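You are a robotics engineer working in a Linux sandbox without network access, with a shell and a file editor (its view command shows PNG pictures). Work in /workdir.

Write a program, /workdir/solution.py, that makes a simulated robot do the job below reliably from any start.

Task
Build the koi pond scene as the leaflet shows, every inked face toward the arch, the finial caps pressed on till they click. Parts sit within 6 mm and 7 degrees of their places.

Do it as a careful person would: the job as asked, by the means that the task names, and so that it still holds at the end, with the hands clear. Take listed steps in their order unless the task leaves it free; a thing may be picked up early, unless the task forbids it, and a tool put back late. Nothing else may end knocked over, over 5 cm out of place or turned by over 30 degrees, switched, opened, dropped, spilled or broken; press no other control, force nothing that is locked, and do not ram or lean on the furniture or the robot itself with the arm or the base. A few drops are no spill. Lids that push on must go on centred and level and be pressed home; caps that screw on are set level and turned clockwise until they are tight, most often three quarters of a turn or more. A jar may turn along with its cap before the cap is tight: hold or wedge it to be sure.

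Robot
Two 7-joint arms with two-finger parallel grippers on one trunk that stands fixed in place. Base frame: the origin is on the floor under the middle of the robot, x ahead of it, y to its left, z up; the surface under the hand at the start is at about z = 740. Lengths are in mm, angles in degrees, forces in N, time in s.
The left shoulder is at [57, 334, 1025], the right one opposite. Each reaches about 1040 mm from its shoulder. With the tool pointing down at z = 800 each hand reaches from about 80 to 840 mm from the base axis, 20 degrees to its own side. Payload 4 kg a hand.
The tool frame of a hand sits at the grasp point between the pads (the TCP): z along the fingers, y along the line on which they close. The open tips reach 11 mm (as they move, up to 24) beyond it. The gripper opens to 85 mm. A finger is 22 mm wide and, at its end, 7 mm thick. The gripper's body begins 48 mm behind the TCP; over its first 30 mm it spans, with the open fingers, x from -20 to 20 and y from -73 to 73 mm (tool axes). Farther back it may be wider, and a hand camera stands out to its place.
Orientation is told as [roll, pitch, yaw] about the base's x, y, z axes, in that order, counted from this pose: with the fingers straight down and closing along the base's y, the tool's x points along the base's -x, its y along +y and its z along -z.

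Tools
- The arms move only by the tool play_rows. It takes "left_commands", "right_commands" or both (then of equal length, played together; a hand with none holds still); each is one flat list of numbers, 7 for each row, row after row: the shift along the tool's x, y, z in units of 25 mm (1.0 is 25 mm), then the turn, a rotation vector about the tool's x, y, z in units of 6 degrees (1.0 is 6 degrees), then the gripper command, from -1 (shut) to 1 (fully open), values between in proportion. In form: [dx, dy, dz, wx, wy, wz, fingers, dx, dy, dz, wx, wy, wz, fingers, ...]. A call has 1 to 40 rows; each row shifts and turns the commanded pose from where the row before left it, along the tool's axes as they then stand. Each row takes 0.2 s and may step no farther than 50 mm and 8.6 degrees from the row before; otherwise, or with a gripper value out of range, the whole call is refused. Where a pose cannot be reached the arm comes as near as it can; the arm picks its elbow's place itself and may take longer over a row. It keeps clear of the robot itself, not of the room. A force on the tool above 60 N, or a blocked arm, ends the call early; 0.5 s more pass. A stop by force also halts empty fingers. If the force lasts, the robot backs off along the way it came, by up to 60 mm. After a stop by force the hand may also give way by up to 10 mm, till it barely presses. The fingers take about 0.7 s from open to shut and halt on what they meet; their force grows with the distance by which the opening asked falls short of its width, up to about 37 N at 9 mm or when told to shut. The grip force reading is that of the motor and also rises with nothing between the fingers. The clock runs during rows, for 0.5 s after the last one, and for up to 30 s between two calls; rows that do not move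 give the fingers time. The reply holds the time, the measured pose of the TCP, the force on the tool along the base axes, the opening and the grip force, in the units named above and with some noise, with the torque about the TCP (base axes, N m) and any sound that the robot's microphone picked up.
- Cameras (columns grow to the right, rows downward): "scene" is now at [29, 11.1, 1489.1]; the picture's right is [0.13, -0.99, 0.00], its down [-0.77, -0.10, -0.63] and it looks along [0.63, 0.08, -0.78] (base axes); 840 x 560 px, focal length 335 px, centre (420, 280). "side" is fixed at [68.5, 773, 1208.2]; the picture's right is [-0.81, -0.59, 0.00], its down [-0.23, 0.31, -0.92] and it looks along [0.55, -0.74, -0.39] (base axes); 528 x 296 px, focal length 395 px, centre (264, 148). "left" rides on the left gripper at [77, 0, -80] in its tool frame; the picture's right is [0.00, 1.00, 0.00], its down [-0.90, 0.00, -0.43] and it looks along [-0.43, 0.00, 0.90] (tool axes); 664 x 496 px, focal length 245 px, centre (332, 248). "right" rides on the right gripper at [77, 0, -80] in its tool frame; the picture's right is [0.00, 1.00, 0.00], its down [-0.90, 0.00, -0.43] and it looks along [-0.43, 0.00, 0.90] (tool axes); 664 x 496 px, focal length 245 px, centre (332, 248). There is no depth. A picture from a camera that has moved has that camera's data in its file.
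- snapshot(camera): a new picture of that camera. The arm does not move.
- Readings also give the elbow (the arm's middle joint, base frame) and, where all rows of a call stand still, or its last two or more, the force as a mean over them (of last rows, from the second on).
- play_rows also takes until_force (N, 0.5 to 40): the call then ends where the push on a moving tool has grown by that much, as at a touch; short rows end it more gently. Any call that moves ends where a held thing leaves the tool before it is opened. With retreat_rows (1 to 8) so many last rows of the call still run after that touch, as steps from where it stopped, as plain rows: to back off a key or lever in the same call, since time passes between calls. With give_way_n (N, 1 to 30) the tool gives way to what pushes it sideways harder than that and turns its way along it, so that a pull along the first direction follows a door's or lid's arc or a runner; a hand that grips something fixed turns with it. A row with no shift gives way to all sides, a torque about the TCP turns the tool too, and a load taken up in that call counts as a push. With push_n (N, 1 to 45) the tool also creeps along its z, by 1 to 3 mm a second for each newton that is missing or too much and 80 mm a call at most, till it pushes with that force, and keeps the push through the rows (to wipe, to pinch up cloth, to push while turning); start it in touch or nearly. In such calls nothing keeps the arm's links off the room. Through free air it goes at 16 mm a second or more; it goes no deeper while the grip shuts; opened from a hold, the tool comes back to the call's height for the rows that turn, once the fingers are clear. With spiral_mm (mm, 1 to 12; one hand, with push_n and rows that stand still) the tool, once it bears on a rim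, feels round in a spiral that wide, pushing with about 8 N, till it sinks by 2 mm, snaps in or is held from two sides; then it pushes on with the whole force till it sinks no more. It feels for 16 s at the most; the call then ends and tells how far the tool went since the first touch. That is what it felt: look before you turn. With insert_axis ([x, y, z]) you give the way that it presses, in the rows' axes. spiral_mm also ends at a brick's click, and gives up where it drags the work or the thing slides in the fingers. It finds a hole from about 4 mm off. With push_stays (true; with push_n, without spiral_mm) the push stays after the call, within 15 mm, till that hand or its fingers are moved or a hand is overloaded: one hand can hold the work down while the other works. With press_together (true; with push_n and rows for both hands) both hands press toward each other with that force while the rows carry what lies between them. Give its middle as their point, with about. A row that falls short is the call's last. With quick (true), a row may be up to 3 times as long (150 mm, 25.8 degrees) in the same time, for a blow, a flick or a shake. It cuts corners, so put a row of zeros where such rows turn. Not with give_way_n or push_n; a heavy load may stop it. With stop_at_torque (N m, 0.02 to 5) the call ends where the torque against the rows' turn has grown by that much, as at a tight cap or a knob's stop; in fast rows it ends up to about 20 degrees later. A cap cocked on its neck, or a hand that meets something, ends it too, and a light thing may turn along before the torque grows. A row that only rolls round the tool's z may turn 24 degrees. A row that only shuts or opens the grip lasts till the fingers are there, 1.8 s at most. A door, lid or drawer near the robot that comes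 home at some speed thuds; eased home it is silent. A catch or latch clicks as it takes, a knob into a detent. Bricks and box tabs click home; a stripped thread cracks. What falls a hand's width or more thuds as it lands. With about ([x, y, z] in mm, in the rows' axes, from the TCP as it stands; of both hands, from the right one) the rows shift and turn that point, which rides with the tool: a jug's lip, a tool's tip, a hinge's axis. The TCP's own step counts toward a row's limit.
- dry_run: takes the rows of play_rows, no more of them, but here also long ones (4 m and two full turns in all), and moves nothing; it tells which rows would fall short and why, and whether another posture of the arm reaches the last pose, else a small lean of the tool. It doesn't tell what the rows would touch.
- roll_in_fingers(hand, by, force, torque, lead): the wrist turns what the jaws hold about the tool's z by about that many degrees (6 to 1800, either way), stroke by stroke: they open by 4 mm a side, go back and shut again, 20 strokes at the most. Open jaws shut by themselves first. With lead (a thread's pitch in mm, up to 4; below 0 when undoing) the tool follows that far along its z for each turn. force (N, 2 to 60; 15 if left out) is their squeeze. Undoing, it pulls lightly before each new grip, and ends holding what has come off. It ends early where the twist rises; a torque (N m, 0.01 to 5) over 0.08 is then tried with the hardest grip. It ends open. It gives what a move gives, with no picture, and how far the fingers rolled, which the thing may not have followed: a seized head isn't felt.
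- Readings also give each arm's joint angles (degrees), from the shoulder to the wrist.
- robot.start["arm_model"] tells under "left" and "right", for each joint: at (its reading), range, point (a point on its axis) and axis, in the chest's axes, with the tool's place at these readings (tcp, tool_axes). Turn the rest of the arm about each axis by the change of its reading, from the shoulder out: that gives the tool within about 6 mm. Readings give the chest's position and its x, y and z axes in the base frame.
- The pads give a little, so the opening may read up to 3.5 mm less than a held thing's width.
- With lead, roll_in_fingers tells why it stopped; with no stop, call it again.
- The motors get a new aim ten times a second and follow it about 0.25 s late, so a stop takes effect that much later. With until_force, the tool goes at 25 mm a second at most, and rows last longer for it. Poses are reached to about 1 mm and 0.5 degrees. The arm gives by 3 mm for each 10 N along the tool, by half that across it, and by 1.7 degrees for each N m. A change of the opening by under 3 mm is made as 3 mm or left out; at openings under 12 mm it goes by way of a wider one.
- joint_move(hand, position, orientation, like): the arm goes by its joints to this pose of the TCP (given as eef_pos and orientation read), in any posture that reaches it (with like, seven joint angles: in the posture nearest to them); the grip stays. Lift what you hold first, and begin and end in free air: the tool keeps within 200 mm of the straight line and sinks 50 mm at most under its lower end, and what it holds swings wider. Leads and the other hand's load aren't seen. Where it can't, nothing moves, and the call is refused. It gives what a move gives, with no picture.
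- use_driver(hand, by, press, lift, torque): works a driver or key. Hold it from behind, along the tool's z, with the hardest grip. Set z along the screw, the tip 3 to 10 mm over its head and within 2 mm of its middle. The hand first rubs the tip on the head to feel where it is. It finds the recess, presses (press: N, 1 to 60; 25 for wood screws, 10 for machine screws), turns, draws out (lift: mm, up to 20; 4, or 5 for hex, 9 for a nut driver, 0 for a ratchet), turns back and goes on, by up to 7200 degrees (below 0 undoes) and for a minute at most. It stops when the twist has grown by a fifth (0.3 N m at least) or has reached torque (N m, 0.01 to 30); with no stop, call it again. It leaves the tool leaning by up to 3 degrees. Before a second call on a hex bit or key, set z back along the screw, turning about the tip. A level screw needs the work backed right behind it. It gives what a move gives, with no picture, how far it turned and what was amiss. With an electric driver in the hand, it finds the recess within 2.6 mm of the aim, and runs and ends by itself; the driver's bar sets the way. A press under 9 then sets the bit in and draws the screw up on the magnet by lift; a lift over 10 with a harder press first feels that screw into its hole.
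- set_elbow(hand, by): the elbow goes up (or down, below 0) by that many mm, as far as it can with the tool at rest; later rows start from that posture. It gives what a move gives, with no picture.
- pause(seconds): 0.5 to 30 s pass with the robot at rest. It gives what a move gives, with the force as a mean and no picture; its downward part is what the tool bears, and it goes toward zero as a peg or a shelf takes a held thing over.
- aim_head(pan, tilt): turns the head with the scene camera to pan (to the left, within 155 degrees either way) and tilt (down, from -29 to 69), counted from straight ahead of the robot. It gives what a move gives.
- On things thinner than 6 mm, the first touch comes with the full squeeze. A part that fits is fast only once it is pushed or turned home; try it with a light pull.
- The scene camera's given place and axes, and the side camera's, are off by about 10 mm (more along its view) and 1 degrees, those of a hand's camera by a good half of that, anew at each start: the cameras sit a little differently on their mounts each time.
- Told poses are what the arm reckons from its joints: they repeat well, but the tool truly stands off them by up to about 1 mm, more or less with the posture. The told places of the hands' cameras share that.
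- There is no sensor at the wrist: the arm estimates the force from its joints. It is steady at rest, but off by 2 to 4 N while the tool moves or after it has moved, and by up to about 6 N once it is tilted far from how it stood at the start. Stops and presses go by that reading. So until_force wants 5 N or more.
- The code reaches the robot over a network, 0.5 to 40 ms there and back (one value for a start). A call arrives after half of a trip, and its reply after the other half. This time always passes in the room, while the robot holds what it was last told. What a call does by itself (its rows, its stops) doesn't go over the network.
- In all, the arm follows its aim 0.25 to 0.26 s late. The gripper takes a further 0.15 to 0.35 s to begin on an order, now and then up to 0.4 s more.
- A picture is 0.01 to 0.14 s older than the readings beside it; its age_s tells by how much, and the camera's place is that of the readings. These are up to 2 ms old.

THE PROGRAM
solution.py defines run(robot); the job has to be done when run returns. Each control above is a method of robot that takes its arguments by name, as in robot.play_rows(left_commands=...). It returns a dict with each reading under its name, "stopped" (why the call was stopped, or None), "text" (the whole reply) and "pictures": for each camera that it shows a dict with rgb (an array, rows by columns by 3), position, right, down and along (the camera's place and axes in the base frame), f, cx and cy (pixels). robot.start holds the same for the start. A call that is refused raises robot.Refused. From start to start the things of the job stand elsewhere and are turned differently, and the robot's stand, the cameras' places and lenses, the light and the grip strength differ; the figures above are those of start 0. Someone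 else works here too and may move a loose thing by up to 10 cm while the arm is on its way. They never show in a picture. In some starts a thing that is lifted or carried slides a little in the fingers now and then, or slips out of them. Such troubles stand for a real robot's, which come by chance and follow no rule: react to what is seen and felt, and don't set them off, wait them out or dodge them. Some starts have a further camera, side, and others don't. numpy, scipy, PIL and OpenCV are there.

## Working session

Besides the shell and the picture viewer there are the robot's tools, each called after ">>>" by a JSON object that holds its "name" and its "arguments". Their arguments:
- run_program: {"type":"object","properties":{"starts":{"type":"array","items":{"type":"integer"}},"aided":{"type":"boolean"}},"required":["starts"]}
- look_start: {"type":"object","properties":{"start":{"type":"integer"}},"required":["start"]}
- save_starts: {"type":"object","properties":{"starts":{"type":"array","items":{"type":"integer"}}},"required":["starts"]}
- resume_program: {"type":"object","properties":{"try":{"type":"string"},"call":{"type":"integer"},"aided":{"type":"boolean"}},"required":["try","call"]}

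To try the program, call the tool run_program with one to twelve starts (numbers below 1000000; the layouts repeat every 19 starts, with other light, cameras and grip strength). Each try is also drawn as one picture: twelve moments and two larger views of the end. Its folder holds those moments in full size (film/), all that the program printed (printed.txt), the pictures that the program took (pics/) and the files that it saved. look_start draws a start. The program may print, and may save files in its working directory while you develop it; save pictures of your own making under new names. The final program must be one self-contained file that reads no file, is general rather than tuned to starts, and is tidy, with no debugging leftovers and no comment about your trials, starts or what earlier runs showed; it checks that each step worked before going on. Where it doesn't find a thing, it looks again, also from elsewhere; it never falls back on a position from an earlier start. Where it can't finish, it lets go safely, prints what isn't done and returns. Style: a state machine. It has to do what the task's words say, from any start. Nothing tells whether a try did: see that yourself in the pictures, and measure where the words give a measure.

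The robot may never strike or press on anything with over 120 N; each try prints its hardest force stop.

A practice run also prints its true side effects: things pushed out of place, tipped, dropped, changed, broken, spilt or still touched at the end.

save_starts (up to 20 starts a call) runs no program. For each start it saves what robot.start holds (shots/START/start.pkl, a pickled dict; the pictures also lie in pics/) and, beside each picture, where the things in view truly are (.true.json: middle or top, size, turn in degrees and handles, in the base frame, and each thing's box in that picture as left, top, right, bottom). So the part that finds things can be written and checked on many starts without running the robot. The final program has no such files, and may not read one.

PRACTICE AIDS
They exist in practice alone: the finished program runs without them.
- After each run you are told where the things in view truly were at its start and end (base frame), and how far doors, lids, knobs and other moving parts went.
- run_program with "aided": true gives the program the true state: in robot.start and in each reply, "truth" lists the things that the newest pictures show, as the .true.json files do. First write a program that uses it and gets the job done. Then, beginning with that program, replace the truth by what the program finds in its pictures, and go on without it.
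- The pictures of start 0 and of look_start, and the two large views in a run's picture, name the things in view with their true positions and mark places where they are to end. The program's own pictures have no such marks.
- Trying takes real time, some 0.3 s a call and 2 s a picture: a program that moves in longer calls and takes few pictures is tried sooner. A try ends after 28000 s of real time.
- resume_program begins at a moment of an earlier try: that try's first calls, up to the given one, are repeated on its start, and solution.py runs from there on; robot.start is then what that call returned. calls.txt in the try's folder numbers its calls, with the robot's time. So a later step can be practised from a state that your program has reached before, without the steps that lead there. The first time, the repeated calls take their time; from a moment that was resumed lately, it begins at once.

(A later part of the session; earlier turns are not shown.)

```bash
cd /workdir; cat src/e_scene.py
```

```text
# ---------------------------------------------------------------- the scene

class Scene:
    """What is known of the things on the table."""

    def __init__(self, rig):
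        self.rig, self.parts = rig, kit()
        self.racks = {}                       # for each side, the rack's box in the base's frame
        self.leaflet = shift(130, -200, MAT[0, 2]) @ spin(y=29), 70   # its right foot in the base's frame, and how far off that may be
        self.held = self.holder = None
        self.grasp = self.width = None        # the tool's pose in the held part's frame, and the opening
        self.setbacks = 0                     # with this grasp
        self.jolted = False                   # whether a hand has run into something since the base was last made sure of
        rig.tracker.hidden = self.sight()

    @property
    def base(self):
        return self.rig.tracker.base

    @property
    def top(self):
        return self.base[2, 3]

    def ground(self, X):
        """The height of the mat or of the table under each point."""
        if not self.rig.tracker.placed:
            return -np.inf
        X = put(inv(self.base), X)[..., :2]
        return self.top + np.where(((X > MAT[0, :2]) & (X < MAT[1, :2])).all(-1), MAT[1, 2], MAT[0, 2])

    @property
    def boards(self):
        """The boxes of the base and the racks, in the base's frame."""
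        return np.array([np.array([(-0.5, -0.5, -1), (0.5, 0.5, 0)]) * BASE_SIZE, *self.racks.values()])

    def pose(self, part):
        if part is self.held:
            return self.holder.pose @ inv(self.grasp)
        return self.base @ part.seat if part.seated else part.seen

    def take(self, part, arm, grasp):
        self.held, self.holder, self.grasp, self.width, self.setbacks = part, arm, grasp, arm.opening, 0

    def check_hold(self):
        """Raises a trouble if the held part is gone, or if it hangs lower and has to be lifted clear."""
        part, arm = self.held, self.holder
        if part and arm.opening < max(0.3 * self.width, 1):
            part.lose(put(self.pose(part), part.model.middle))
            self.held = self.holder = None
            raise Trouble(f'the {part.name} slipped out')
        if part and (arm.opening < self.width - 3 or 'left the tool' in str(self.rig.state['stopped'])):
            sunk = shift(z=part.model.size / 3)
            self.take(part, arm, inv(self.pose(part)) @ sunk @ arm.pose)
            self.setbacks = 1
            arm.steer(sunk @ arm.pose, step=6)
            self.check_hold()
            raise Trouble(f'the {part.name} has slid in the fingers')

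    def forget(self, old):
        """The base has been moved from an old pose, and the waiting parts may have been too."""
        foot, more = self.leaflet
        self.leaflet = inv(self.base) @ old @ foot, more
        for part in self.parts:
            if not part.strayed:
                part.seen = part.near = None

    def known(self, but=None):
        return [(part, self.pose(part)) for part in self.parts if part is not but and self.pose(part) is not None]

    def sight(self, of=None, floor=-np.inf):
        """A test for the points that lie below a floor or are hidden in a picture by anything but one part."""
        def hidden(view, X):
            result = (X[:, 2] < floor - 0.5) | behind_hands(view, X)
            if of:
                result |= boxes_hide(self.boards + [[1.5], [-1.5]], put(inv(self.base), view.eye), put(inv(self.base), X))
            for part, pose in self.known(but=of):
                result |= part.model.hides(put(inv(pose), view.eye), put(inv(pose), X))
            return result
        return hidden

    def taken(self, view, part):
        """The pixels of the other known parts that are coloured like this one; of the boards, only the lines."""
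        mask = np.zeros(view.rgb.shape[:2], np.uint8)
        for other, pose in self.known(but=part):
            if likeness(np.array(other.model.ink), part.model.ink) > 0.2:
                X = other.shown.outline(view, pose, self.sight(other))[0] if isinstance(other.shown, Flat) else other.shown.cloud
                for pixel in view.project(put(pose, X)):
                    cv2.circle(mask, np.int32(pixel.clip(-99, 9999)), 4, 1, -1)
        return mask > 0

    def note_slot(self, part):
        """Notes where a part stands in its rack, which is taken to reach a little beyond the tabs in it."""
        part.tab = put(inv(self.base) @ part.seen, part.model.cloud[part.model.cloud[:, 2] < -1] * (0, 1, 0))
        tabs = np.vstack([other.tab for other in self.parts if other.side == part.side])[:, :2]
        rim = (20, 20 if part.side > 0 else 14)
        self.racks[part.side] = np.array([[*tabs.min(0) - rim, -BASE_SIZE[2]], [*tabs.max(0) + rim, -RACK]])

    def supports(self, but):
        """Points on the base, the racks and the parts."""
        parts = [put(pose, part.model.cloud) for part, pose in self.known(but) if part is not self.held]
        return np.vstack([*(put(self.base, box_cloud(box, 6.0)) for box in self.boards), *parts])

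    def obstacles(self, but=None):
        """Points on everything but the ground, the hands and the held part."""
        if not self.rig.tracker.placed:
            return np.zeros((1, 3))
        foot, more = self.leaflet
        leaflet = put(foot, mesh(-4, span(-more, 420 + more, 9), span(0, 310, 9)))
        rim = trace(np.c_[mesh(*MAT.T[:2])[[0, 1, 3, 2, 0]], np.full(5, MAT[1, 2] - 2)], 5)[0]
        return np.vstack([put(self.base, np.vstack([leaflet, rim, box_cloud(CLUTTER, 18.0)])), self.supports(but)])

    def settled(self, part, pose):
        """The likest pose in which a flat part is borne by the boards and the ground under it."""
        X = put(pose, np.vstack([part.model.cloud, trace(part.model.polygon, 1.0)[0]]))
        centre, up = X[:len(part.model.cloud)].mean(0), pose[:3, 0] * np.sign(pose[2, 0])
        under, floor = put(inv(self.base), X)[:, :2], self.ground(X)
        for low, high in self.boards:
            floor[((under > low[:2]) & (under < high[:2])).all(1)] = self.top + high[2]
        planes = ConvexHull(np.vstack([np.c_[X[:, :2], floor] - centre, (0, 0, -500)])).equations
        planes = planes[planes[:, 2] > 0.2]
        heights = -planes[:, 3] / planes[:, 2]
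        normal, offset = np.split(max(planes[heights < heights.min() + 1.5], key=lambda plane: plane[:3] @ up), [3])
        return frame(centre + (Flat.HALF - offset) * normal, Rotation.align_vectors([normal], [up])[0].as_matrix()) @ frame(-centre) @ pose

    def admits(self, part, pose):
        """Whether a part can be at this pose: not within a board, and not in the air unless it is held."""
        X = put(pose, part.model.cloud)
        borne = part is self.held or (X[:, 2] - self.ground(X)).min() < 12 or cKDTree(self.supports(part)).query(X)[0].min() < 10
        return borne and box_gap(self.boards, put(inv(self.base), X[part.model.cloud[:, 2] > 2]), 0) > -5


class Clearance:
    """Tells how far a hand with these openings stays from the things about it.

    If its arm is named, its load and the other hand count too.
    """
    AMPLE = 30.0

    def __init__(self, scene, openings, arm=None, but=None):
        self.points, self.ground, self.load = scene.obstacles(but), scene.ground, None
        self.boxes = np.vstack([hand_boxes(opening) for opening in np.atleast_1d(openings)])
        self.corners = np.vstack([mesh(*box.T) for box in self.boxes])
        if arm:
            other = scene.rig.other(arm)
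            theirs = [put(other.pose, hand_cloud(other.opening, 15.0, 8))]
            if scene.holder is other:
                theirs += [theirs[0] - (0, 0, 30), put(scene.pose(scene.held), scene.held.model.cloud)]
            self.points = np.vstack([self.points, *theirs])
        if arm and scene.holder is arm:
            cloud = scene.held.model.cloud
            self.load, self.tree = put(inv(scene.grasp), cloud[::len(cloud) // 400 + 1]), cKDTree(self.points)
            built = [put(pose, part.model.cloud)[:, :2] for part, pose in scene.known() if part.seated]
            self.built, self.berth = cKDTree(np.vstack([(0, 0), *built])), scene.held.berth

    def __call__(self, T):
        corners = put(T, self.corners)
        gap = min(box_gap(self.boxes, put(inv(T), self.points), self.AMPLE), (corners[:, 2] - self.ground(corners)).min() + 2.5)
        if self.load is not None:
            load = put(T, self.load)
            gap = min(gap, (load[:, 2] - self.ground(load)).min(), self.tree.query(load, distance_upper_bound=self.AMPLE)[0].min())
        return gap

    def risk(self, path):
        """What speaks against carrying the load along a path: it is over what has been built, where it would be hard to fetch."""
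        if self.load is None:
            return 0
        middles = [put(T, self.load.mean(0))[:2] for A, B in zip(path, path[1:]) for T in list(along([A, B]))[1:-1]]
        return 0.2 * np.sum(self.built.query(middles)[0] < self.berth) if middles else 0


def along(path):
    """Closely spaced poses on straight lines through a path's poses."""
    for A, B in zip(path, path[1:]):
        distance, angle = apart(A, B)
        for t in np.linspace(0, 1, int(distance / 9 + angle / 4) + 2):
            yield between(A, B, t)


class Pilot:
    """Leads the hands round the things of the scene."""
    MARGIN = 14.0
    VARIANTS = sorted(((norm(v / (45, 10, 17)), v) for v in mesh((-30, 0, 30, 60, 100), (-16, -8, 0, 8, 16, 25, 35), span(-60, 60, 15))),
                      key=lambda variant: variant[0])     # of a camera's distance, elevation and azimuth, with their costs

    def __init__(self, scene):
        self.scene = scene

    def routes(self, arm, start, goal, gap):
        """Ways that go up, across and down again, the best first; they cross slantwise, or along y in a lane."""
        tight, found = [max(0, self.MARGIN - gap(T)) for T in (start, goal)], {}
        (x, y), (far_x, far_y) = start[:2, 3], goal[:2, 3]
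        lanes = [None] + [x, far_x] * int(min(abs(far_x - x), abs(far_y - y)) > 10)
        if self.scene.holder is arm and abs(far_y - y) > 100:
            lanes.append(self.scene.base[0, 3] - 140 + far_x - put(goal, gap.load)[:, 0].mean())
        for lane, rise in itertools.product(lanes, (0, 15, 30, 50, 75, 105, 140, 180, 230)):
            level = min(start[2, 3], goal[2, 3]) + rise
            across = [shift(z=max(0, level - T[2, 3])) @ T for T in (start, goal)]
            if lane is not None:
                legs = np.cumsum(np.abs([lane - x, far_y - y, far_x - lane]))
                across[1:1] = between(*across, legs[0] / legs[2]), between(*across, legs[1] / legs[2])
                across[1][:2, 3], across[2][:2, 3] = (lane, y), (lane, far_y)
            cost, best = 0.05 * rise + (lane is not None) + gap.risk(across), found.get(lane, [-np.inf])[0]
            checks = itertools.chain(((T, 0, 10) for T in along(across)), ((T, tight[0], 0) for T in along([start, across[0]])),
                                     ((T, tight[1], 0) for T in along([goal, across[-1]])))
            least = self.MARGIN
            for T, excuse, sag in checks:
                least = min(least, gap(T) + excuse, gap(shift(z=-sag) @ T) + 3 if sag else least)
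                if least < 2.5 or least - cost < best or arm.slack(T) < min(0, arm.slack(start)) - 2:
                    break
            else:
                path = [start, *across, goal]
                found[lane] = least - cost, [B for A, B in zip(path, path[1:]) if max(apart(A, B)) > 0.5]
        return [path for _, path in sorted(found.values(), key=lambda route: -route[0])]

    @staticmethod
    def way_out(T, gap):
        """The nearest pose, beside this one or back along the fingers, from which the hand can rise."""
        least = min(gap(T) - 2, 5)
        asides = (frame(distance * way) @ T for distance in (0, 25, 50, 90) for way in (-T[:3, 2], *turn(mesh(0, 0, span(0, 315, 45)))[:, 0]))
        return next((aside for aside in asides if all(gap(P) > least for P in along([T, aside, shift(z=180) @ aside]))), T)

    def route(self, arm, goal, opening, then=()):
        """The best way to a pose that the arm can follow from its present posture, with some further poses; or None."""
        gap = Clearance(self.scene, opening, arm)
        if gap(goal) < -3:
            return None
        paths = self.routes(arm, arm.pose, goal, gap)
        if not paths:
            start, end = self.way_out(arm.pose, gap), self.way_out(goal, gap)
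            paths = [[start, *path, goal] for path in self.routes(arm, start, end, gap)]
        return next((path for path in paths[:3] if arm.can_go([*path, goal, *then])), None)

    def reach(self, arm, goals, opening, then=()):
        """Goes to the first of some poses to which there is a way; False if there is none.

        A pose on the way to which the hand runs into something is struck off the list.
        """
        for _ in range(3):
            goal, path = next(((T, path) for T in goals for path in [self.route(arm, T, opening, then)] if path is not None), (None, None))
            if path is None:
                break
            if self.scene.holder is not arm and opening < arm.width:
                arm.width = opening
            for T in path:
                start = arm.pose
                arrived = arm.go(T, step=np.clip(apart(start, T)[0] / 4, 8, 30 if self.scene.holder is arm else 45))
                self.scene.check_hold()
                if not arrived:
                    break
            else:
                arm.raise_elbow()
                return True
            if arm.rig.state['stopped'] or norm(arm.read('wrist_force')) > 10:
                goals[:], self.scene.jolted = [T for T in goals if T is not goal], True
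                arm.steer(between(arm.pose, start, 30 / max(apart(arm.pose, start)[0], 30)), step=8)
        return False

    def lay_by(self, arm, orientation=spin(y=-10) @ DOWN):
        """A pose high on the arm's own side, with the tool turned as given; a load stays well over the table."""
        x, y, z = self.scene.base[:3, 3] if self.scene.rig.tracker.placed else (600, 0, 770)
        T = frame((0, 0, z + 320), orientation[:3, :3])
        if self.scene.holder is arm:
            return shift(min(x - 90, 520), arm.side * max(250, arm.side * y + 220), -60) @ T
        return shift(np.clip(x - 200, 330, 420), arm.side * max(380, arm.side * y + 300)) @ frame(-put(T, (0, 0, -WRIST / 3)) * (1, 1, 0)) @ T

    def withdraw(self, arm):
        """Rises into free air; False if there is no way."""
        home, now = self.lay_by(arm), arm.pose
        if now[2, 3] > home[2, 3] - 70 and self.scene.holder is not arm or norm((now - home)[:3, 3]) < 20:
            return True
        turns = [between(now, home, t) for t in (0, 0.3, 0.6, 1)]
        return self.reach(arm, [self.lay_by(arm, T) for T in turns] + [frame((*now[:2, 3], home[2, 3] - 60), T[:3, :3]) for T in turns], arm.opening)

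    def unroll(self, arm, goal):
        """Rolls the hand in free air, if the last joint is far from where it has to be at a pose."""
        wanted = arm.best_posture(goal)[0][6]
        if arm.wound or abs(wanted - arm.read('joint angles')[6]) < 120 or not self.withdraw(arm):
            return False
        roll = (np.clip(wanted, -140, 140) - arm.read('joint angles')[6]) * np.sign(arm.joints()[1][6] @ arm.pose[:3, 2])
        done = all(arm.go(arm.pose @ spin(z=roll / 2)) for _ in range(2))
        self.scene.check_hold()
        return done

    def unwind(self, arm, goal):
        """Takes up, in free air, a posture from which a pose is easy to reach."""
        if not self.withdraw(arm):
            return False
        like, ease = arm.best_posture(goal)
        starts = [(T, *arm.posture(T, like)) for T in (self.lay_by(arm, spin(z=yaw * arm.side) @ goal) for yaw in (0, 25, 50, 75))]
        starts.sort(key=lambda option: 0.1 * norm((option[1] - like)[4:]) - min(option[2], 25))
        done = any(min(ease, margin) > 2 and arm.swing(shift(z=rise) @ start, q) for rise in (0, 80, 150) for start, q, margin in starts)
        self.scene.check_hold()
        return done

    def park(self, arm):
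        """Takes a free hand out of the way; False if it is there already or cannot go."""
        home = self.lay_by(arm)
        if self.scene.holder is arm or apart(arm.pose, home)[0] < 40:
            return False
        return self.reach(arm, [home], arm.opening) or self.unwind(arm, home)

    def make_room(self, arm, *poses):
        """Parks the other hand if it is in the way of a hand at these poses."""
        other = self.scene.rig.other(arm)
        theirs, mine = cKDTree(put(other.pose, hand_cloud(other.opening, 20.0))), hand_cloud(30, 20.0)
        if min(theirs.query(put(T, mine))[0].min() for T in poses) < 35:
            self.park(other)

    def travel(self, arm, goals, opening=None, then=()):
        """Like reach, but if need be the other hand makes way and the arm changes its posture."""
        opening = arm.opening if opening is None else opening
        steps = (lambda: True, lambda: self.park(self.scene.rig.other(arm)),
                 lambda: self.unroll(arm, goals[0]), lambda: self.unwind(arm, goals[0]))
        return any(goals and step() and self.reach(arm, goals, opening, then) for step in steps)

    def viewpoints(self, arm, point, spot, subject):
        """Free tool poses from which the camera faces a point and little of the subject is hidden, the best first."""
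        gap, yaw = Clearance(self.scene, np.arange(OPEN, min(arm.opening, OPEN) - 12, -25).clip(0), arm), turn_of(self.scene.base)[2]
        other, hidden, found = self.scene.rig.other(arm), self.scene.sight(subject), []
        X = np.array([point]) if subject is None else put(self.scene.pose(subject), subject.shown.cloud[::7])
        for cost, variant in self.VARIANTS:
            T = looking(point, *(spot + variant + (0, 0, yaw)))
            if arm.slack(T) > 8 and gap(T) > 12:
                eye = SimpleNamespace(eye=put(T, CAMERA[:3, 3]), hands=[(inv(other.pose), hand_boxes(other.opening))])
                found.append((cost + 5 * hidden(eye, X).mean() * (subject is not None) - min(arm.slack(T), 40) / 60, T))
            if len(found) > 11:
                break
        return [T for _, T in sorted(found, key=lambda option: option[0])]

    def watch(self, arm, point, spot, subject=None):
        """A picture of a point from about the given distance, elevation and azimuth; or None."""
        poses = self.viewpoints(arm, point, spot, subject)
        if not any(max(apart(arm.pose, T)) < 6 for T in poses[:2]) and not self.travel(arm, poses[:5]):
            return None
        if arm.width < OPEN - 3:
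            arm.grip(OPEN)
        return arm.look()


def backed(T, hold, distance):
    """The tool's pose that far before it gets to a hold: from above for the usual holds, else along the fingers."""
    way = unit((0, 0, 1) - T[2, 1] * T[:3, 1]) if hold.kind == 'usual' else -T[:3, 2]
    return frame(distance * way) @ T


class Planner:
    """Chooses the hands and the holds for one part.

    An option is its worth, what is to be done, and the arms with the poses that they would have to take.
    """

    def __init__(self, scene, part):
        self.scene, self.part = scene, part
        self.room = functools.cache(lambda opening: Clearance(scene, opening, but=part))
        self.chance = np.random.default_rng(part.failures)
        self.eases = {}

    def ease(self, arm, T):
        """From 0 downward, how well an arm can take a pose; it is worse on the other arm's side, and like one that has failed."""
        key = arm.name, T.tobytes()
        if key not in self.eases:
            q, margin = arm.best_posture(T)
            failed = sum(np.exp(-norm(np.array(apart(T, pose)) / 40) ** 2) for other, pose in self.part.shunned if other is arm)
            cost = 0.02 * norm((q - EASY)[4:6]) + (min(T[1, 3] * arm.side, 0) / 130) ** 2 + 5 * failed
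            self.eases[key] = min(margin, 30) / 10 - 3 - cost if margin > 2 else -np.inf
        return self.eases[key]

    def best(self, options):
        """What the best option says to do, or None; after failures, others get their turn."""
        doubt, most, best = min(0.3 * self.part.failures, 2), -np.inf, None
        for worth, choice, stands in sorted(((worth + self.chance.normal(0, doubt), *rest) for worth, *rest in options), key=lambda option: -option[0]):
            if worth < most or len(self.eases) > 400:
                break
            for arm, T in stands:
                worth += self.ease(arm, T) if worth > most else 0
            if worth > most:
                most, best = worth, choice
        return best

    def seatings(self, arm, hold):
        """The options for the turn at the seat with a hold."""
        part, options = self.part, []
        for about in part.turns if hold.kind in ('usual', 'faces') else ():
            place = self.scene.base @ part.seat @ spin(z=about) @ shift(z=5) @ hold.pose
            slack = min(arm.slack(place), arm.slack(shift(z=part.depth + 15) @ place))
            if slack > 0 and place[2, 2] < 0.05 and place[1, 2] * arm.side < 0.2:
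                room = self.room(part.width + 9)(place)
                if room > (-2 if hold.kind == 'usual' else 2):
                    options.append((min(room, 7) + min(slack, 30) / 6 - abs(about + 75 * arm.side) / 50, about, [(arm, place)]))
        return options

    def pickings(self, pose, arm, hold):
        """The options for taking the part with a hold: its pose, and how far off centre the fingers come."""
        part, options = self.part, []
        room = self.room(min(round(hold.width + part.spare), OPEN))
        aside = min(part.spare, OPEN - hold.width) / 2 - 2
        for twin, offset in itertools.product(part.twins(pose), (0, aside, -aside) if part.strayed or len(part.rests) else (0,)):
            T = twin @ hold.pose @ shift(y=offset)
            slack = min(arm.slack(T), arm.slack(backed(T, hold, 35))) if T[2, 2] < -0.3 else -1
            gap = room(T) if slack > 0 else -1
            if gap > 0.5 and (hold.kind == 'usual' or room(backed(T, hold, 20)) > 0.5):
                worth = min(gap, 6) + min(slack, 30) / 6 - hold.cost - 1.5 * (offset != 0) - 3 * (1 + T[2, 2]) * (hold.kind != 'usual')
                options.append((worth, (twin, offset), [(arm, T)]))
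        return options

    def takings(self, pose, usual):
        """The options for taking the part; unless only the usual ones are asked for, it may need another grip later."""
        options = []
        for arm in self.scene.rig.arms:
            for hold in self.part.usual_holds(arm) + ([] if usual else self.part.other_holds):
                pickings = self.pickings(pose, arm, hold)
                seatings = self.seatings(arm, hold) + [(0, None, [])] * (not usual) if pickings else []
                options += [(first + second, (arm, hold, *how), there + here) for first, how, here in pickings for second, _, there in seatings]
        return options

    def taking(self, pose):
        """The arm, the hold, the part's pose and the fingers' offset with which to take the part; or None."""
        untroubled = not (self.part.strayed or self.part.shunned)
        return untroubled and self.best(self.takings(pose, True)) or self.best(self.takings(pose, False))

    def touches(self, cloud):
        """Poses of the shut fingers from above on these points, the most central first, with how far off the centre they are."""
        offsets = norm(cloud - cloud.mean(0), axis=1)
        for i, (yaw, lean) in itertools.product(np.argsort(offsets)[::len(cloud) // 16], mesh(span(-90, 90, 45), (0, 20, -20))):
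            T = frame(cloud[i]) @ spin(z=yaw) @ DOWN @ spin(y=lean)
            X = put(inv(T), cloud)
            depth = X[(np.abs(X[:, :2]) < (11, 7.5)).all(1), 2].min() - TIP
            if self.room(0)(T @ shift(z=depth)) > 2 and box_gap(hand_boxes(0), X - (0, 0, depth), 1) > -0.5:
                yield offsets[i] + abs(lean), T @ shift(z=depth)

    def dragging(self):
        """An arm, its pose on the part and a shift that drags the part to where there is more room; or None."""
        scene, part, options = self.scene, self.part, []
        cloud, points = put(part.seen, part.model.cloud), scene.obstacles(part)
        walls, touches = cKDTree(points[points[:, 2] > cloud[:, 2].min() + 3]), list(self.touches(cloud))
        holds = [hold for hold in part.other_holds if hold.kind == 'edges'][::2]
        for way, distance in mesh(span(0, 315, 45), (30, 55, 80)):
            moves = [shift(*t * distance * turn((0, 0, way))[:, 0]) for t in span(0, 1, 0.1)]
            free = [walls.query(put(move, cloud))[0].min() for move in moves]
            if min(free) < min(free[0], 4) - 0.7 or put(inv(scene.base) @ moves[-1], cloud)[:, 0].min() < MAT[0, 0]:
                continue
            clear = list(itertools.islice(((offset, T) for offset, T in touches if all(self.room(0)(move @ T) > 2 for move in moves[2::2])), 8))
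            for arm in scene.rig.arms if clear else ():
                gain = max([-10] + [worth for hold in holds for worth, _, _ in self.pickings(moves[-1] @ part.seen, arm, hold)])
                options += [(gain + min(free[-1], 30) / 10 - distance / 30 - offset / 15, (arm, T, moves[-1]), [(arm, T), (arm, moves[-1] @ T)])
                            for offset, T in clear if arm.slack(T) > 10]
        return self.best(options)

    def passings(self):
        """The options for the free hand's hold on the part in the other; each with its pose in the part's frame."""
        scene, part, options = self.scene, self.part, []
        taker, theirs = scene.rig.other(scene.holder), put(scene.grasp, hand_cloud(min(scene.width + 12, OPEN), 9.0))
        for twin, hold in itertools.product(part.twins(np.eye(4)), part.usual_holds(taker) + part.other_holds):
            T = twin @ hold.pose
            if hold.kind in ('usual', 'faces') and -0.87 < T[:3, 2] @ scene.grasp[:3, 2] < 0.6:
                gap = box_gap(hand_boxes(hold.width + 22), put(inv(T), theirs), 22)
                if gap > 6:
                    options += [(gap / 3 - hold.cost + worth, (hold, T), stands) for worth, _, stands in self.seatings(taker, hold) + [(0, None, [])]]
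        return sorted(options, key=lambda option: -option[0])

    def meetings(self, poses):
        """The options for handing the part over; `poses(T)` tells where it may be for the free hand's pose T in its frame."""
        scene, giver, options = self.scene, self.scene.holder, []
        taker, free = scene.rig.other(giver), self.room(self.part.width + 22)
        for worth, (hold, T), stands in self.passings():
            for cost, pose in poses(T):
                mine, theirs = pose @ scene.grasp, pose @ T
                if min(giver.slack(mine), taker.slack(theirs), taker.slack(theirs @ shift(z=-60))) > 10 and min(free(mine), free(theirs)) > 15:
                    options.append((worth - cost, (hold, T, pose), stands + [(giver, mine), (taker, theirs)]))
            if len(options) > 150:
                break
        return options

    def meeting(self):
        """The free hand's hold, its pose in the part's frame, and a pose for the part in the air between the arms."""
        scene, side = self.scene, self.scene.holder.side

        def poses(T):
            given = [scene.grasp[:3, 2], T[:3, 2]]
            angle = np.degrees(np.arccos(given[0] @ given[1]))
            lean = np.clip(angle - 10, 45, 90)
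            R = Rotation.align_vectors([turn((-side * a, 0, 0))[:, 2] * -1 for a in (lean, lean - angle)], given)[0].as_matrix()
            for height, yaw in mesh((150, 210, 270), (0, 30)):
                spot = (np.clip(scene.base[0, 3] - 60, 450, 560), scene.base[1, 3] / 2, scene.top + height)
                yield height / 100, frame(spot, turn((0, 0, side * yaw)) @ R) @ frame(-self.part.model.middle)
        return self.best(self.meetings(poses))

    def resting(self):
        """A free place on the mat for the held part, if possible one from which it can be taken in the usual way."""
        scene, part, arm, options = self.scene, self.part, self.scene.holder, []
        R = next((R for R in (*part.rests[:1], *part.rests[-1:]) if (R @ scene.grasp[:3, 2])[2] < -0.7), scene.pose(part)[:3, :3])
        lowest = np.vstack([part.model.cloud, put(scene.grasp, hand_cloud(scene.width, 20.0))])
        others, room = cKDTree(scene.obstacles(part)), self.room(min(round(scene.width + part.spare), OPEN))
        way = Clearance(scene, scene.width, arm)
        usual = [(taker, hold, self.seatings(taker, hold)) for taker in scene.rig.arms for hold in part.usual_holds(taker)]
        for x, y, yaw in mesh(-140, span(-280, 120, 80), span(0, 330, 30)):
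            pose = frame(put(scene.base, (x, y, 0)), turn((0, 0, yaw)) @ R) @ frame(-part.model.middle)
            pose[2, 3] += scene.top + MAT[1, 2] - put(pose, lowest)[:, 2].min()
            T, free = pose @ scene.grasp, others.query(put(pose, part.model.cloud))[0].min()
            if arm.slack(T) > 10 and free > 5 and room(T) > -1:
                worth = (min(free, 30) + way(shift(z=50) @ T)) / 3
                options.append((worth, pose, [(arm, T)]))
                options += [(worth + 10 + first + second, pose, there + here + [(arm, T)]) for taker, hold, seatings in usual if seatings
                            for first, _, here in self.pickings(pose, taker, hold)[:1] for second, _, there in seatings]
        return self.best(options)
```

```bash
cd /workdir; cat src/f_eyes.py; cat src/a_geo.py
```

```text
# ---------------------------------------------------------------- looking for things

FOUND = 0.38                                  # the score from which a match counts
ANY_WAY = np.full(6, 4.0)                     # how a loose thing may be moved for a closer fit
ON_GROUND = np.array([3, 3, 0, 0, 0, 3.0])    # the same if it lies at a known height


class Scout:
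    """Finds the base and the parts with the hands' cameras."""
    BASE_VIEWS = [(0, 0, (330, 62, 0)), (230, 0, (500, 38, 0)), (200, 110, (480, 42, 0)), (200, -110, (480, 42, 0))]
    RACK_VIEWS = [(-10, 250, (330, 45, 0)), (60, 280, (230, 50, -10)), (20, 250, (300, 35, 20)), (-50, 250, (300, 55, -20)), (0, 300, (420, 50, 0))]
    GROUND_VIEWS = [(-150, -120, (330, 65, 0)), (130, -250, (300, 75, 0)), (-150, 150, (330, 65, 0)), (-120, -380, (330, 70, 0)),
                    (0, -130, (280, 80, 0)), (0, 140, (280, 80, 0)), (50, -420, (330, 70, 0)), (0, 400, (330, 70, 0))]

    def __init__(self, scene, pilot):
        self.scene, self.pilot, self.rig = scene, pilot, scene.rig

    def look_at(self, point, spots, subject=None):
        """Pictures of a point from the free hand on its side."""
        arm = self.rig.left if put(inv(self.scene.base), point)[1] > 60 else self.rig.right
        poses = [looking(point, *spot) for spot in spots]
        if self.scene.holder is arm or min(arm.slack(T) for T in poses) < min(self.rig.other(arm).slack(T) for T in poses) - 150:
            arm = self.rig.other(arm)
        self.pilot.make_room(arm, *poses)
        return [view for view in (self.pilot.watch(arm, point, spot, subject) for spot in spots) if view]

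    def seek(self, views, part, turns, low, high, free=ANY_WAY):
        """The part's pose within a region, as Model.sweep takes it, or None."""
        hidden = self.scene.sight(part)
        for pose, score in part.model.seek(views, turns, low, high, free, hidden, [self.scene.taken(view, part) for view in views]):
            if score > part.sure and self.scene.admits(part, pose):
                return self.settle(views, part, part.model.faced(views, pose, hidden))
        return None

    def settle(self, views, part, pose):
        """Pictures tell a lying board's tilt poorly: gives the pose in which it rests, if they agree with that."""
        if not isinstance(part.model, Flat) or part is self.scene.held or abs(pose[2, 0]) < 0.7:
            return pose
        hidden = self.scene.sight(part)
        rest = self.scene.settled(part, part.model.refine(views, self.scene.settled(part, pose), part.play, hidden))
        agrees = part.model.agreement(views, rest, hidden) > part.model.agreement(views, pose, hidden) - 0.1
        return rest if agrees and apart(pose, rest)[1] < 15 else pose

    def follow_base(self):
        """Makes sure of the base's place; True if it has been moved, and then what waits about it is found anew."""
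        scene, tracker, old, rough = self.scene, self.rig.tracker, self.scene.base, None
        arm = self.rig.left if scene.holder is self.rig.right else self.rig.right
        self.pilot.park(self.rig.other(arm))
        if scene.holder:
            self.pilot.travel(scene.holder, [self.pilot.lay_by(scene.holder, scene.holder.pose)])
        tracker.loosen(2, 0.5)
        for x, y, spot in self.BASE_VIEWS:
            view, scene.jolted = self.pilot.watch(arm, put(old, (x, y, 0)), spot), False
            rough = None if not view or tracker.agrees else self.find_moved_base(view)
            if view and tracker.agrees or rough is not None:
                break
        if rough is None or norm(rough - tracker.x[Tracker.BASE]) < 4:
            return False
        tracker.move_base(rough)
        tracker.update(arm, view)
        scene.forget(old)
        for spot in (300, 62, 0), (280, 45, 15 * arm.side):
            self.pilot.watch(arm, scene.base[:3, 3], spot)
        for side in arm.side, -arm.side:
            self.scan_rack(side)
        self.scan_ground(self.GROUND_VIEWS[:3])
        return True

    def find_moved_base(self, view):
        """The base's rough place from its slots or, once they are hidden, from the sky; or None."""
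        rough, sky = find_base(view, self.scene.top), next(part for part in self.scene.parts if part.name == 'sky')
        if rough is not None or not sky.seated:
            return rough

        def hidden(view, X):
            return (X[:, 2] < self.scene.top + 50) | behind_hands(view, X)
        foot, reach = put(self.scene.pose(sky), (0, 0, -TAB)), np.array([200, 280, 0.5])
        pose, score = sky.model.seek([view], turn(mesh(0, 0, span(-32, 32, 4))), foot - reach, foot + reach, ON_GROUND, hidden, [np.False_])[0]
        return np.r_[(pose @ inv(sky.seat))[:3, 3], turn_of(pose)[2]] if score > 0.6 else None

    def scan_rack(self, side):
        """Finds the parts that stand in the rack on one side of the base."""
        parts = [part for part in self.scene.parts if part.side == side and self.scene.pose(part) is None]
        for x, y, spot in self.RACK_VIEWS:
            if all(part.seen is not None for part in parts):
                break
            for view, part in itertools.product(self.look_at(put(self.scene.base, (x, y * side, 35)), [spot]), parts[::-1]):
                if part.seen is None:
                    part.seen = self.find_standing(view, part)
        found = [part for part in parts if part.seen is not None]
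        for first, second in itertools.combinations(found, 2):
            if first.model is second.model and first.seen[1, 3] > second.seen[1, 3]:
                first.seen, second.seen = second.seen, first.seen     # the outer twin goes to the far seat
        for part in found:
            self.scene.note_slot(part)

    def find_standing(self, view, part):
        """Where a part stands in its rack, or None."""
        taken = cKDTree([pose[:3, 3] for _, pose in self.scene.known()] or [(0, 0, 0)])
        batches = [self.scene.base @ twist(mesh(x + span(-45, 45, 2.5), part.side * (y + span(-45, 45, 2.5)), -RACK, 0, 0, 0))
                   for x in (-160, -70, 20, 110) for y in (175, 265, 355)]
        batches = [poses[taken.query(poses[:, :3, 3])[0] > 35] for poses in batches]
        pose, score = part.shown.match([view], batches, np.array([3, 3, 0, 0, 0, 0]), self.scene.sight(part, self.scene.top - RACK))
        return pose if score > FOUND else None

    def scan_ground(self, views):
        """Looks for the beam and the caps from one place after the other, till all are known."""
        for x, y, spot in views:
            parts = [part for part in self.scene.parts if len(part.rests) and self.scene.pose(part) is None]
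            point = put(self.scene.base, (x, y, -BASE_SIZE[2]))
            for view, part in itertools.product(self.look_at(point, [spot]) if parts else (), parts):
                reach = np.array([150, 230, 0]) + part.model.size / 2 * np.array([1, 1, 0])
                part.seen = self.seek([view], part, part.rests, point - reach, point + reach, ON_GROUND)

    def find_leaflet(self):
        """Measures where the leaflet stands; till then the hands keep far from it."""
        base, corner = self.scene.base, leaflet_corner()
        batches = [base @ twist(mesh(span(115, 230, 2), span(-310, -80, 2), MAT[0, 2], 0, 0, yaw)) @ spin(y=30) for yaw in span(-9, 9, 3)]
        for view in self.look_at(put(base, (160, -180, 0)), [(300, 72, 0)]):
            pose, score = corner.match([view], batches, np.array([1, 3, 1, 0.2, 0.2, 1]), lambda view, X: np.zeros(len(X), bool))
            if score > 0.5:
                self.scene.leaflet = inv(base) @ pose, 4

    def find_again(self, view, part, reach):
        """Looks for a part within some mm of where it was last seen, at the same height; True if it is there."""
        loose, R, steps = part.strayed or len(part.rests), part.seen[:3, :3], span(-reach, reach, 1.5)
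        free = ON_GROUND * (1, 1, 1, 1, 1, 1 if loose else 0.1)
        rise = 0 if loose else self.scene.top - RACK - part.seen[2, 3]
        pose, score = part.shown.match([view], [twist(mesh(steps, steps, rise, 0, 0, 0)) @ part.seen], np.r_[free[:3] @ R ** 2, free[3:] @ R ** 2],
                                       self.scene.sight(part, -np.inf if loose else self.scene.top - RACK))
        if score > FOUND:
            part.seen = pose
        return score > FOUND

    def find_in_rack(self, part):
        """Takes a close look at a part in its rack; True if it is there."""
        spots = (220, 45, 0), (250, 55, -25 * part.side)
        there = any(self.find_again(view, part, 15) for spot in spots for view in self.look_at(put(part.seen, part.model.middle), [spot], part))
        if there:
            self.scene.note_slot(part)
        return there

    def find_loose(self, part, point):
        """The pose of a part that lies, leans or stands about a point, or None."""
        distance, ground = np.clip(part.model.size + 170, 200, 280), self.scene.top + MAT[0, 2]
        spots = [(distance, 82, 0), (distance, 52, 55), (distance, 35, 0), (distance, 52, -55)][:4 if part.strayed else 2]
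        views = self.look_at(np.r_[point[:2], ground + (40 if part.strayed else 15)], spots)
        reach = 100 + part.model.size / 2
        if len(views) < 2:
            return None
        for low, high in ((-2, 60), (60, 170)) if part.strayed else ((-1, 11),):
            pose = self.seek(views, part, part.attitudes() if part.strayed else part.rests, np.r_[point[:2] - reach, ground + low],
                             np.r_[point[:2] + reach, ground + high], ANY_WAY if part.strayed else ON_GROUND + (0, 0, 3, 0, 0, 0))
            if pose is not None:
                return pose
        return self.find_seated(views[-2], part) if norm(put(inv(self.scene.base @ part.seat), point)[:2]) < 60 else None

    def haunts(self, near):
        """Points about which a lost part may lie, the likeliest first."""
        base = self.scene.base
        around = put(inv(base), near) + np.array([(-70, 0, 0), (-40, 140, 0), (-40, -140, 0), (90, 0, 0)])
        around[:, 0] = around[:, 0].clip(-190, 130)
        return [*put(base, around), *sorted(put(base, mesh((-140, 60), span(-450, 450, 180), 0)), key=lambda point: norm(point - near))]

    def find_seated(self, view, part):
        """Where a picture shows the part at its seat, or None."""
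        seat, hidden = self.scene.base @ part.seat, self.scene.sight(part, self.scene.top)
        low, high = (part.model.match([view], [seat @ twist(mesh(0, span(-3, 3, 1.5), heights, 0, 0, 0))], part.play, hidden)
                     for heights in (0, span(4, 14, 2)))
        pose, score = high if high[1] > low[1] + 0.15 else low
        return pose if score > FOUND else None

    def gauge(self, views, least):
        """Measures how far the held part has slid between the fingers; False if no match gets the least score."""
        part, tool, hidden = self.scene.held, self.scene.holder.pose, self.scene.sight(self.scene.held, self.scene.top)
        pad = shift(z=TIP - 8)
        step, found = np.clip(200 / part.model.size, 1, 5), []
        for far, wide, bonus in (4.5, 3 * step, 0.04), (18, 24, 0):
            slides = span(-far, far, 1.5 if far < 5 else 2)
            batches = [tool @ pad @ twist(mesh(slides, 0, slides, 0, roll, 0)) @ inv(self.scene.grasp @ pad) for roll in span(-wide, wide, step)]
            pose, score = part.model.match(views, batches, part.play, hidden)
            found.append((score + bonus, pose))
            if score > FOUND + 0.1:
                break
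        score, pose = max(found, key=lambda match: match[0])
        if score > least:
            self.scene.grasp = inv(part.model.faced(views, pose, hidden) if part.strayed else pose) @ tool
        return score > least

    def gauge_afresh(self, views):
        """Measures how the held part sits in the fingers, however it may have tipped."""
        part, tool = self.scene.held, self.scene.holder.pose
        pose = self.scene.pose(part)
        X = put(pose, part.model.cloud)
        turns = turn(mesh(*[(-10, 0, 10)] * 3))[:, None] @ turn(np.outer(span(-75, 75, 15), tool[:3, 1])) @ pose[:3, :3]
        margin = part.model.size / 2
        pose = self.seek(views, part, turns.reshape(-1, 3, 3), X.min(0) - margin, np.r_[X.max(0)[:2] + margin, X[:, 2].min() + 40])
        if pose is None:
            raise Trouble(f'the {part.name} is not seen in the fingers')
        self.scene.grasp = inv(pose) @ tool


"""Builds the koi pond scene with two arms.

Lengths are in mm, angles in degrees. Poses are 4x4 matrices in the robot's base frame.
One hand carries a part while the camera of the other hand measures how it hangs over its place.
"""
import collections
import functools
import itertools
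from types import SimpleNamespace

import cv2
import numpy as np
from scipy.optimize import minimize
from scipy.spatial import ConvexHull, cKDTree
from scipy.spatial.transform import Rotation

inv = np.linalg.inv
norm = np.linalg.norm


# ---------------------------------------------------------------- geometry

def turn(v):
    """Rotation matrix (or matrices) of a rotation vector."""
    return Rotation.from_rotvec(np.array(v, float), degrees=True).as_matrix()


def turn_of(R):
    """Rotation vector of a rotation matrix or a pose."""
    return Rotation.from_matrix(R[:3, :3]).as_rotvec(degrees=True)


def frame(p=(0, 0, 0), R=np.eye(3)):
    T = np.eye(4)
    T[:3, :3], T[:3, 3] = R, p
    return T


def twist(v):
    """Pose (or poses) of a shift v[:3] and a rotation vector v[3:]."""
    v = np.asarray(v, float)
    T = np.zeros(v.shape[:-1] + (4, 4))
    T[..., :3, :3], T[..., :3, 3], T[..., 3, 3] = turn(v[..., 3:]), v[..., :3], 1
    return T


def shift(x=0.0, y=0.0, z=0.0):
    return frame((x, y, z))


def spin(x=0.0, y=0.0, z=0.0):
    return frame(R=turn((x, y, z)))


def put(T, X):
    """Points X as seen from outside the frame (or frames) T."""
    return np.asarray(X, float) @ np.swapaxes(T[..., :3, :3], -1, -2) + (T[..., None, :3, 3] if T.ndim > 2 else T[:3, 3])


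def unit(v):
    return v / np.maximum(norm(v, axis=-1, keepdims=True), 1e-9)


def span(low, high, step):
    return np.linspace(low, high, int(round((high - low) / step)) + 1)


def mesh(*axes):
    """All combinations of the values on the axes, one to a row."""
    return np.stack(np.meshgrid(*[np.atleast_1d(a).astype(float) for a in axes], indexing='ij'), -1).reshape(-1, len(axes))


def between(A, B, t):
    """The pose that share of the way from A to B."""
    return frame(A[:3, 3] + t * (B[:3, 3] - A[:3, 3]), A[:3, :3] @ turn(t * turn_of(inv(A) @ B)))


def apart(A, B):
    """The distance and the angle between two poses."""
    return norm(A[:3, 3] - B[:3, 3]), norm(turn_of(inv(A) @ B))


def box_cloud(box, step):
    """Points on a box, which is given by its low and its high corner."""
    X = mesh(*[span(low, high, min(step, high - low)) for low, high in zip(*box)])
    return X[((X == box[0]) | (X == box[1])).any(1)]


def box_gap(boxes, X, most):
    """The least distance from points to boxes, up to a bound; it is below 0 if a point lies within."""
    X = X[((X > boxes[:, 0].min(0) - most) & (X < boxes[:, 1].max(0) + most)).all(1)]
    outside = np.maximum(boxes[:, :1] - X, X - boxes[:, 1:])
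    return (norm(np.maximum(outside, 0), axis=2) + np.minimum(outside.max(2), 0)).min(initial=most)


def boxes_hide(boxes, eye, X):
    """Which of the points lie behind any of the boxes."""
    d = np.where(np.abs(X - eye) < 1e-6, 1e-6, X - eye)
    a, b = (boxes[:, :1] - eye) / d, (boxes[:, 1:] - eye) / d
    near, far = np.minimum(a, b).max(2), np.maximum(a, b).min(2)
    return ((near < far) & (near > 0) & (near < 1)).any(0)


DOWN = frame(R=np.diag([-1.0, 1.0, -1.0]))    # the tool with its fingers straight down


class Trouble(Exception):
    """A step did not work."""
```

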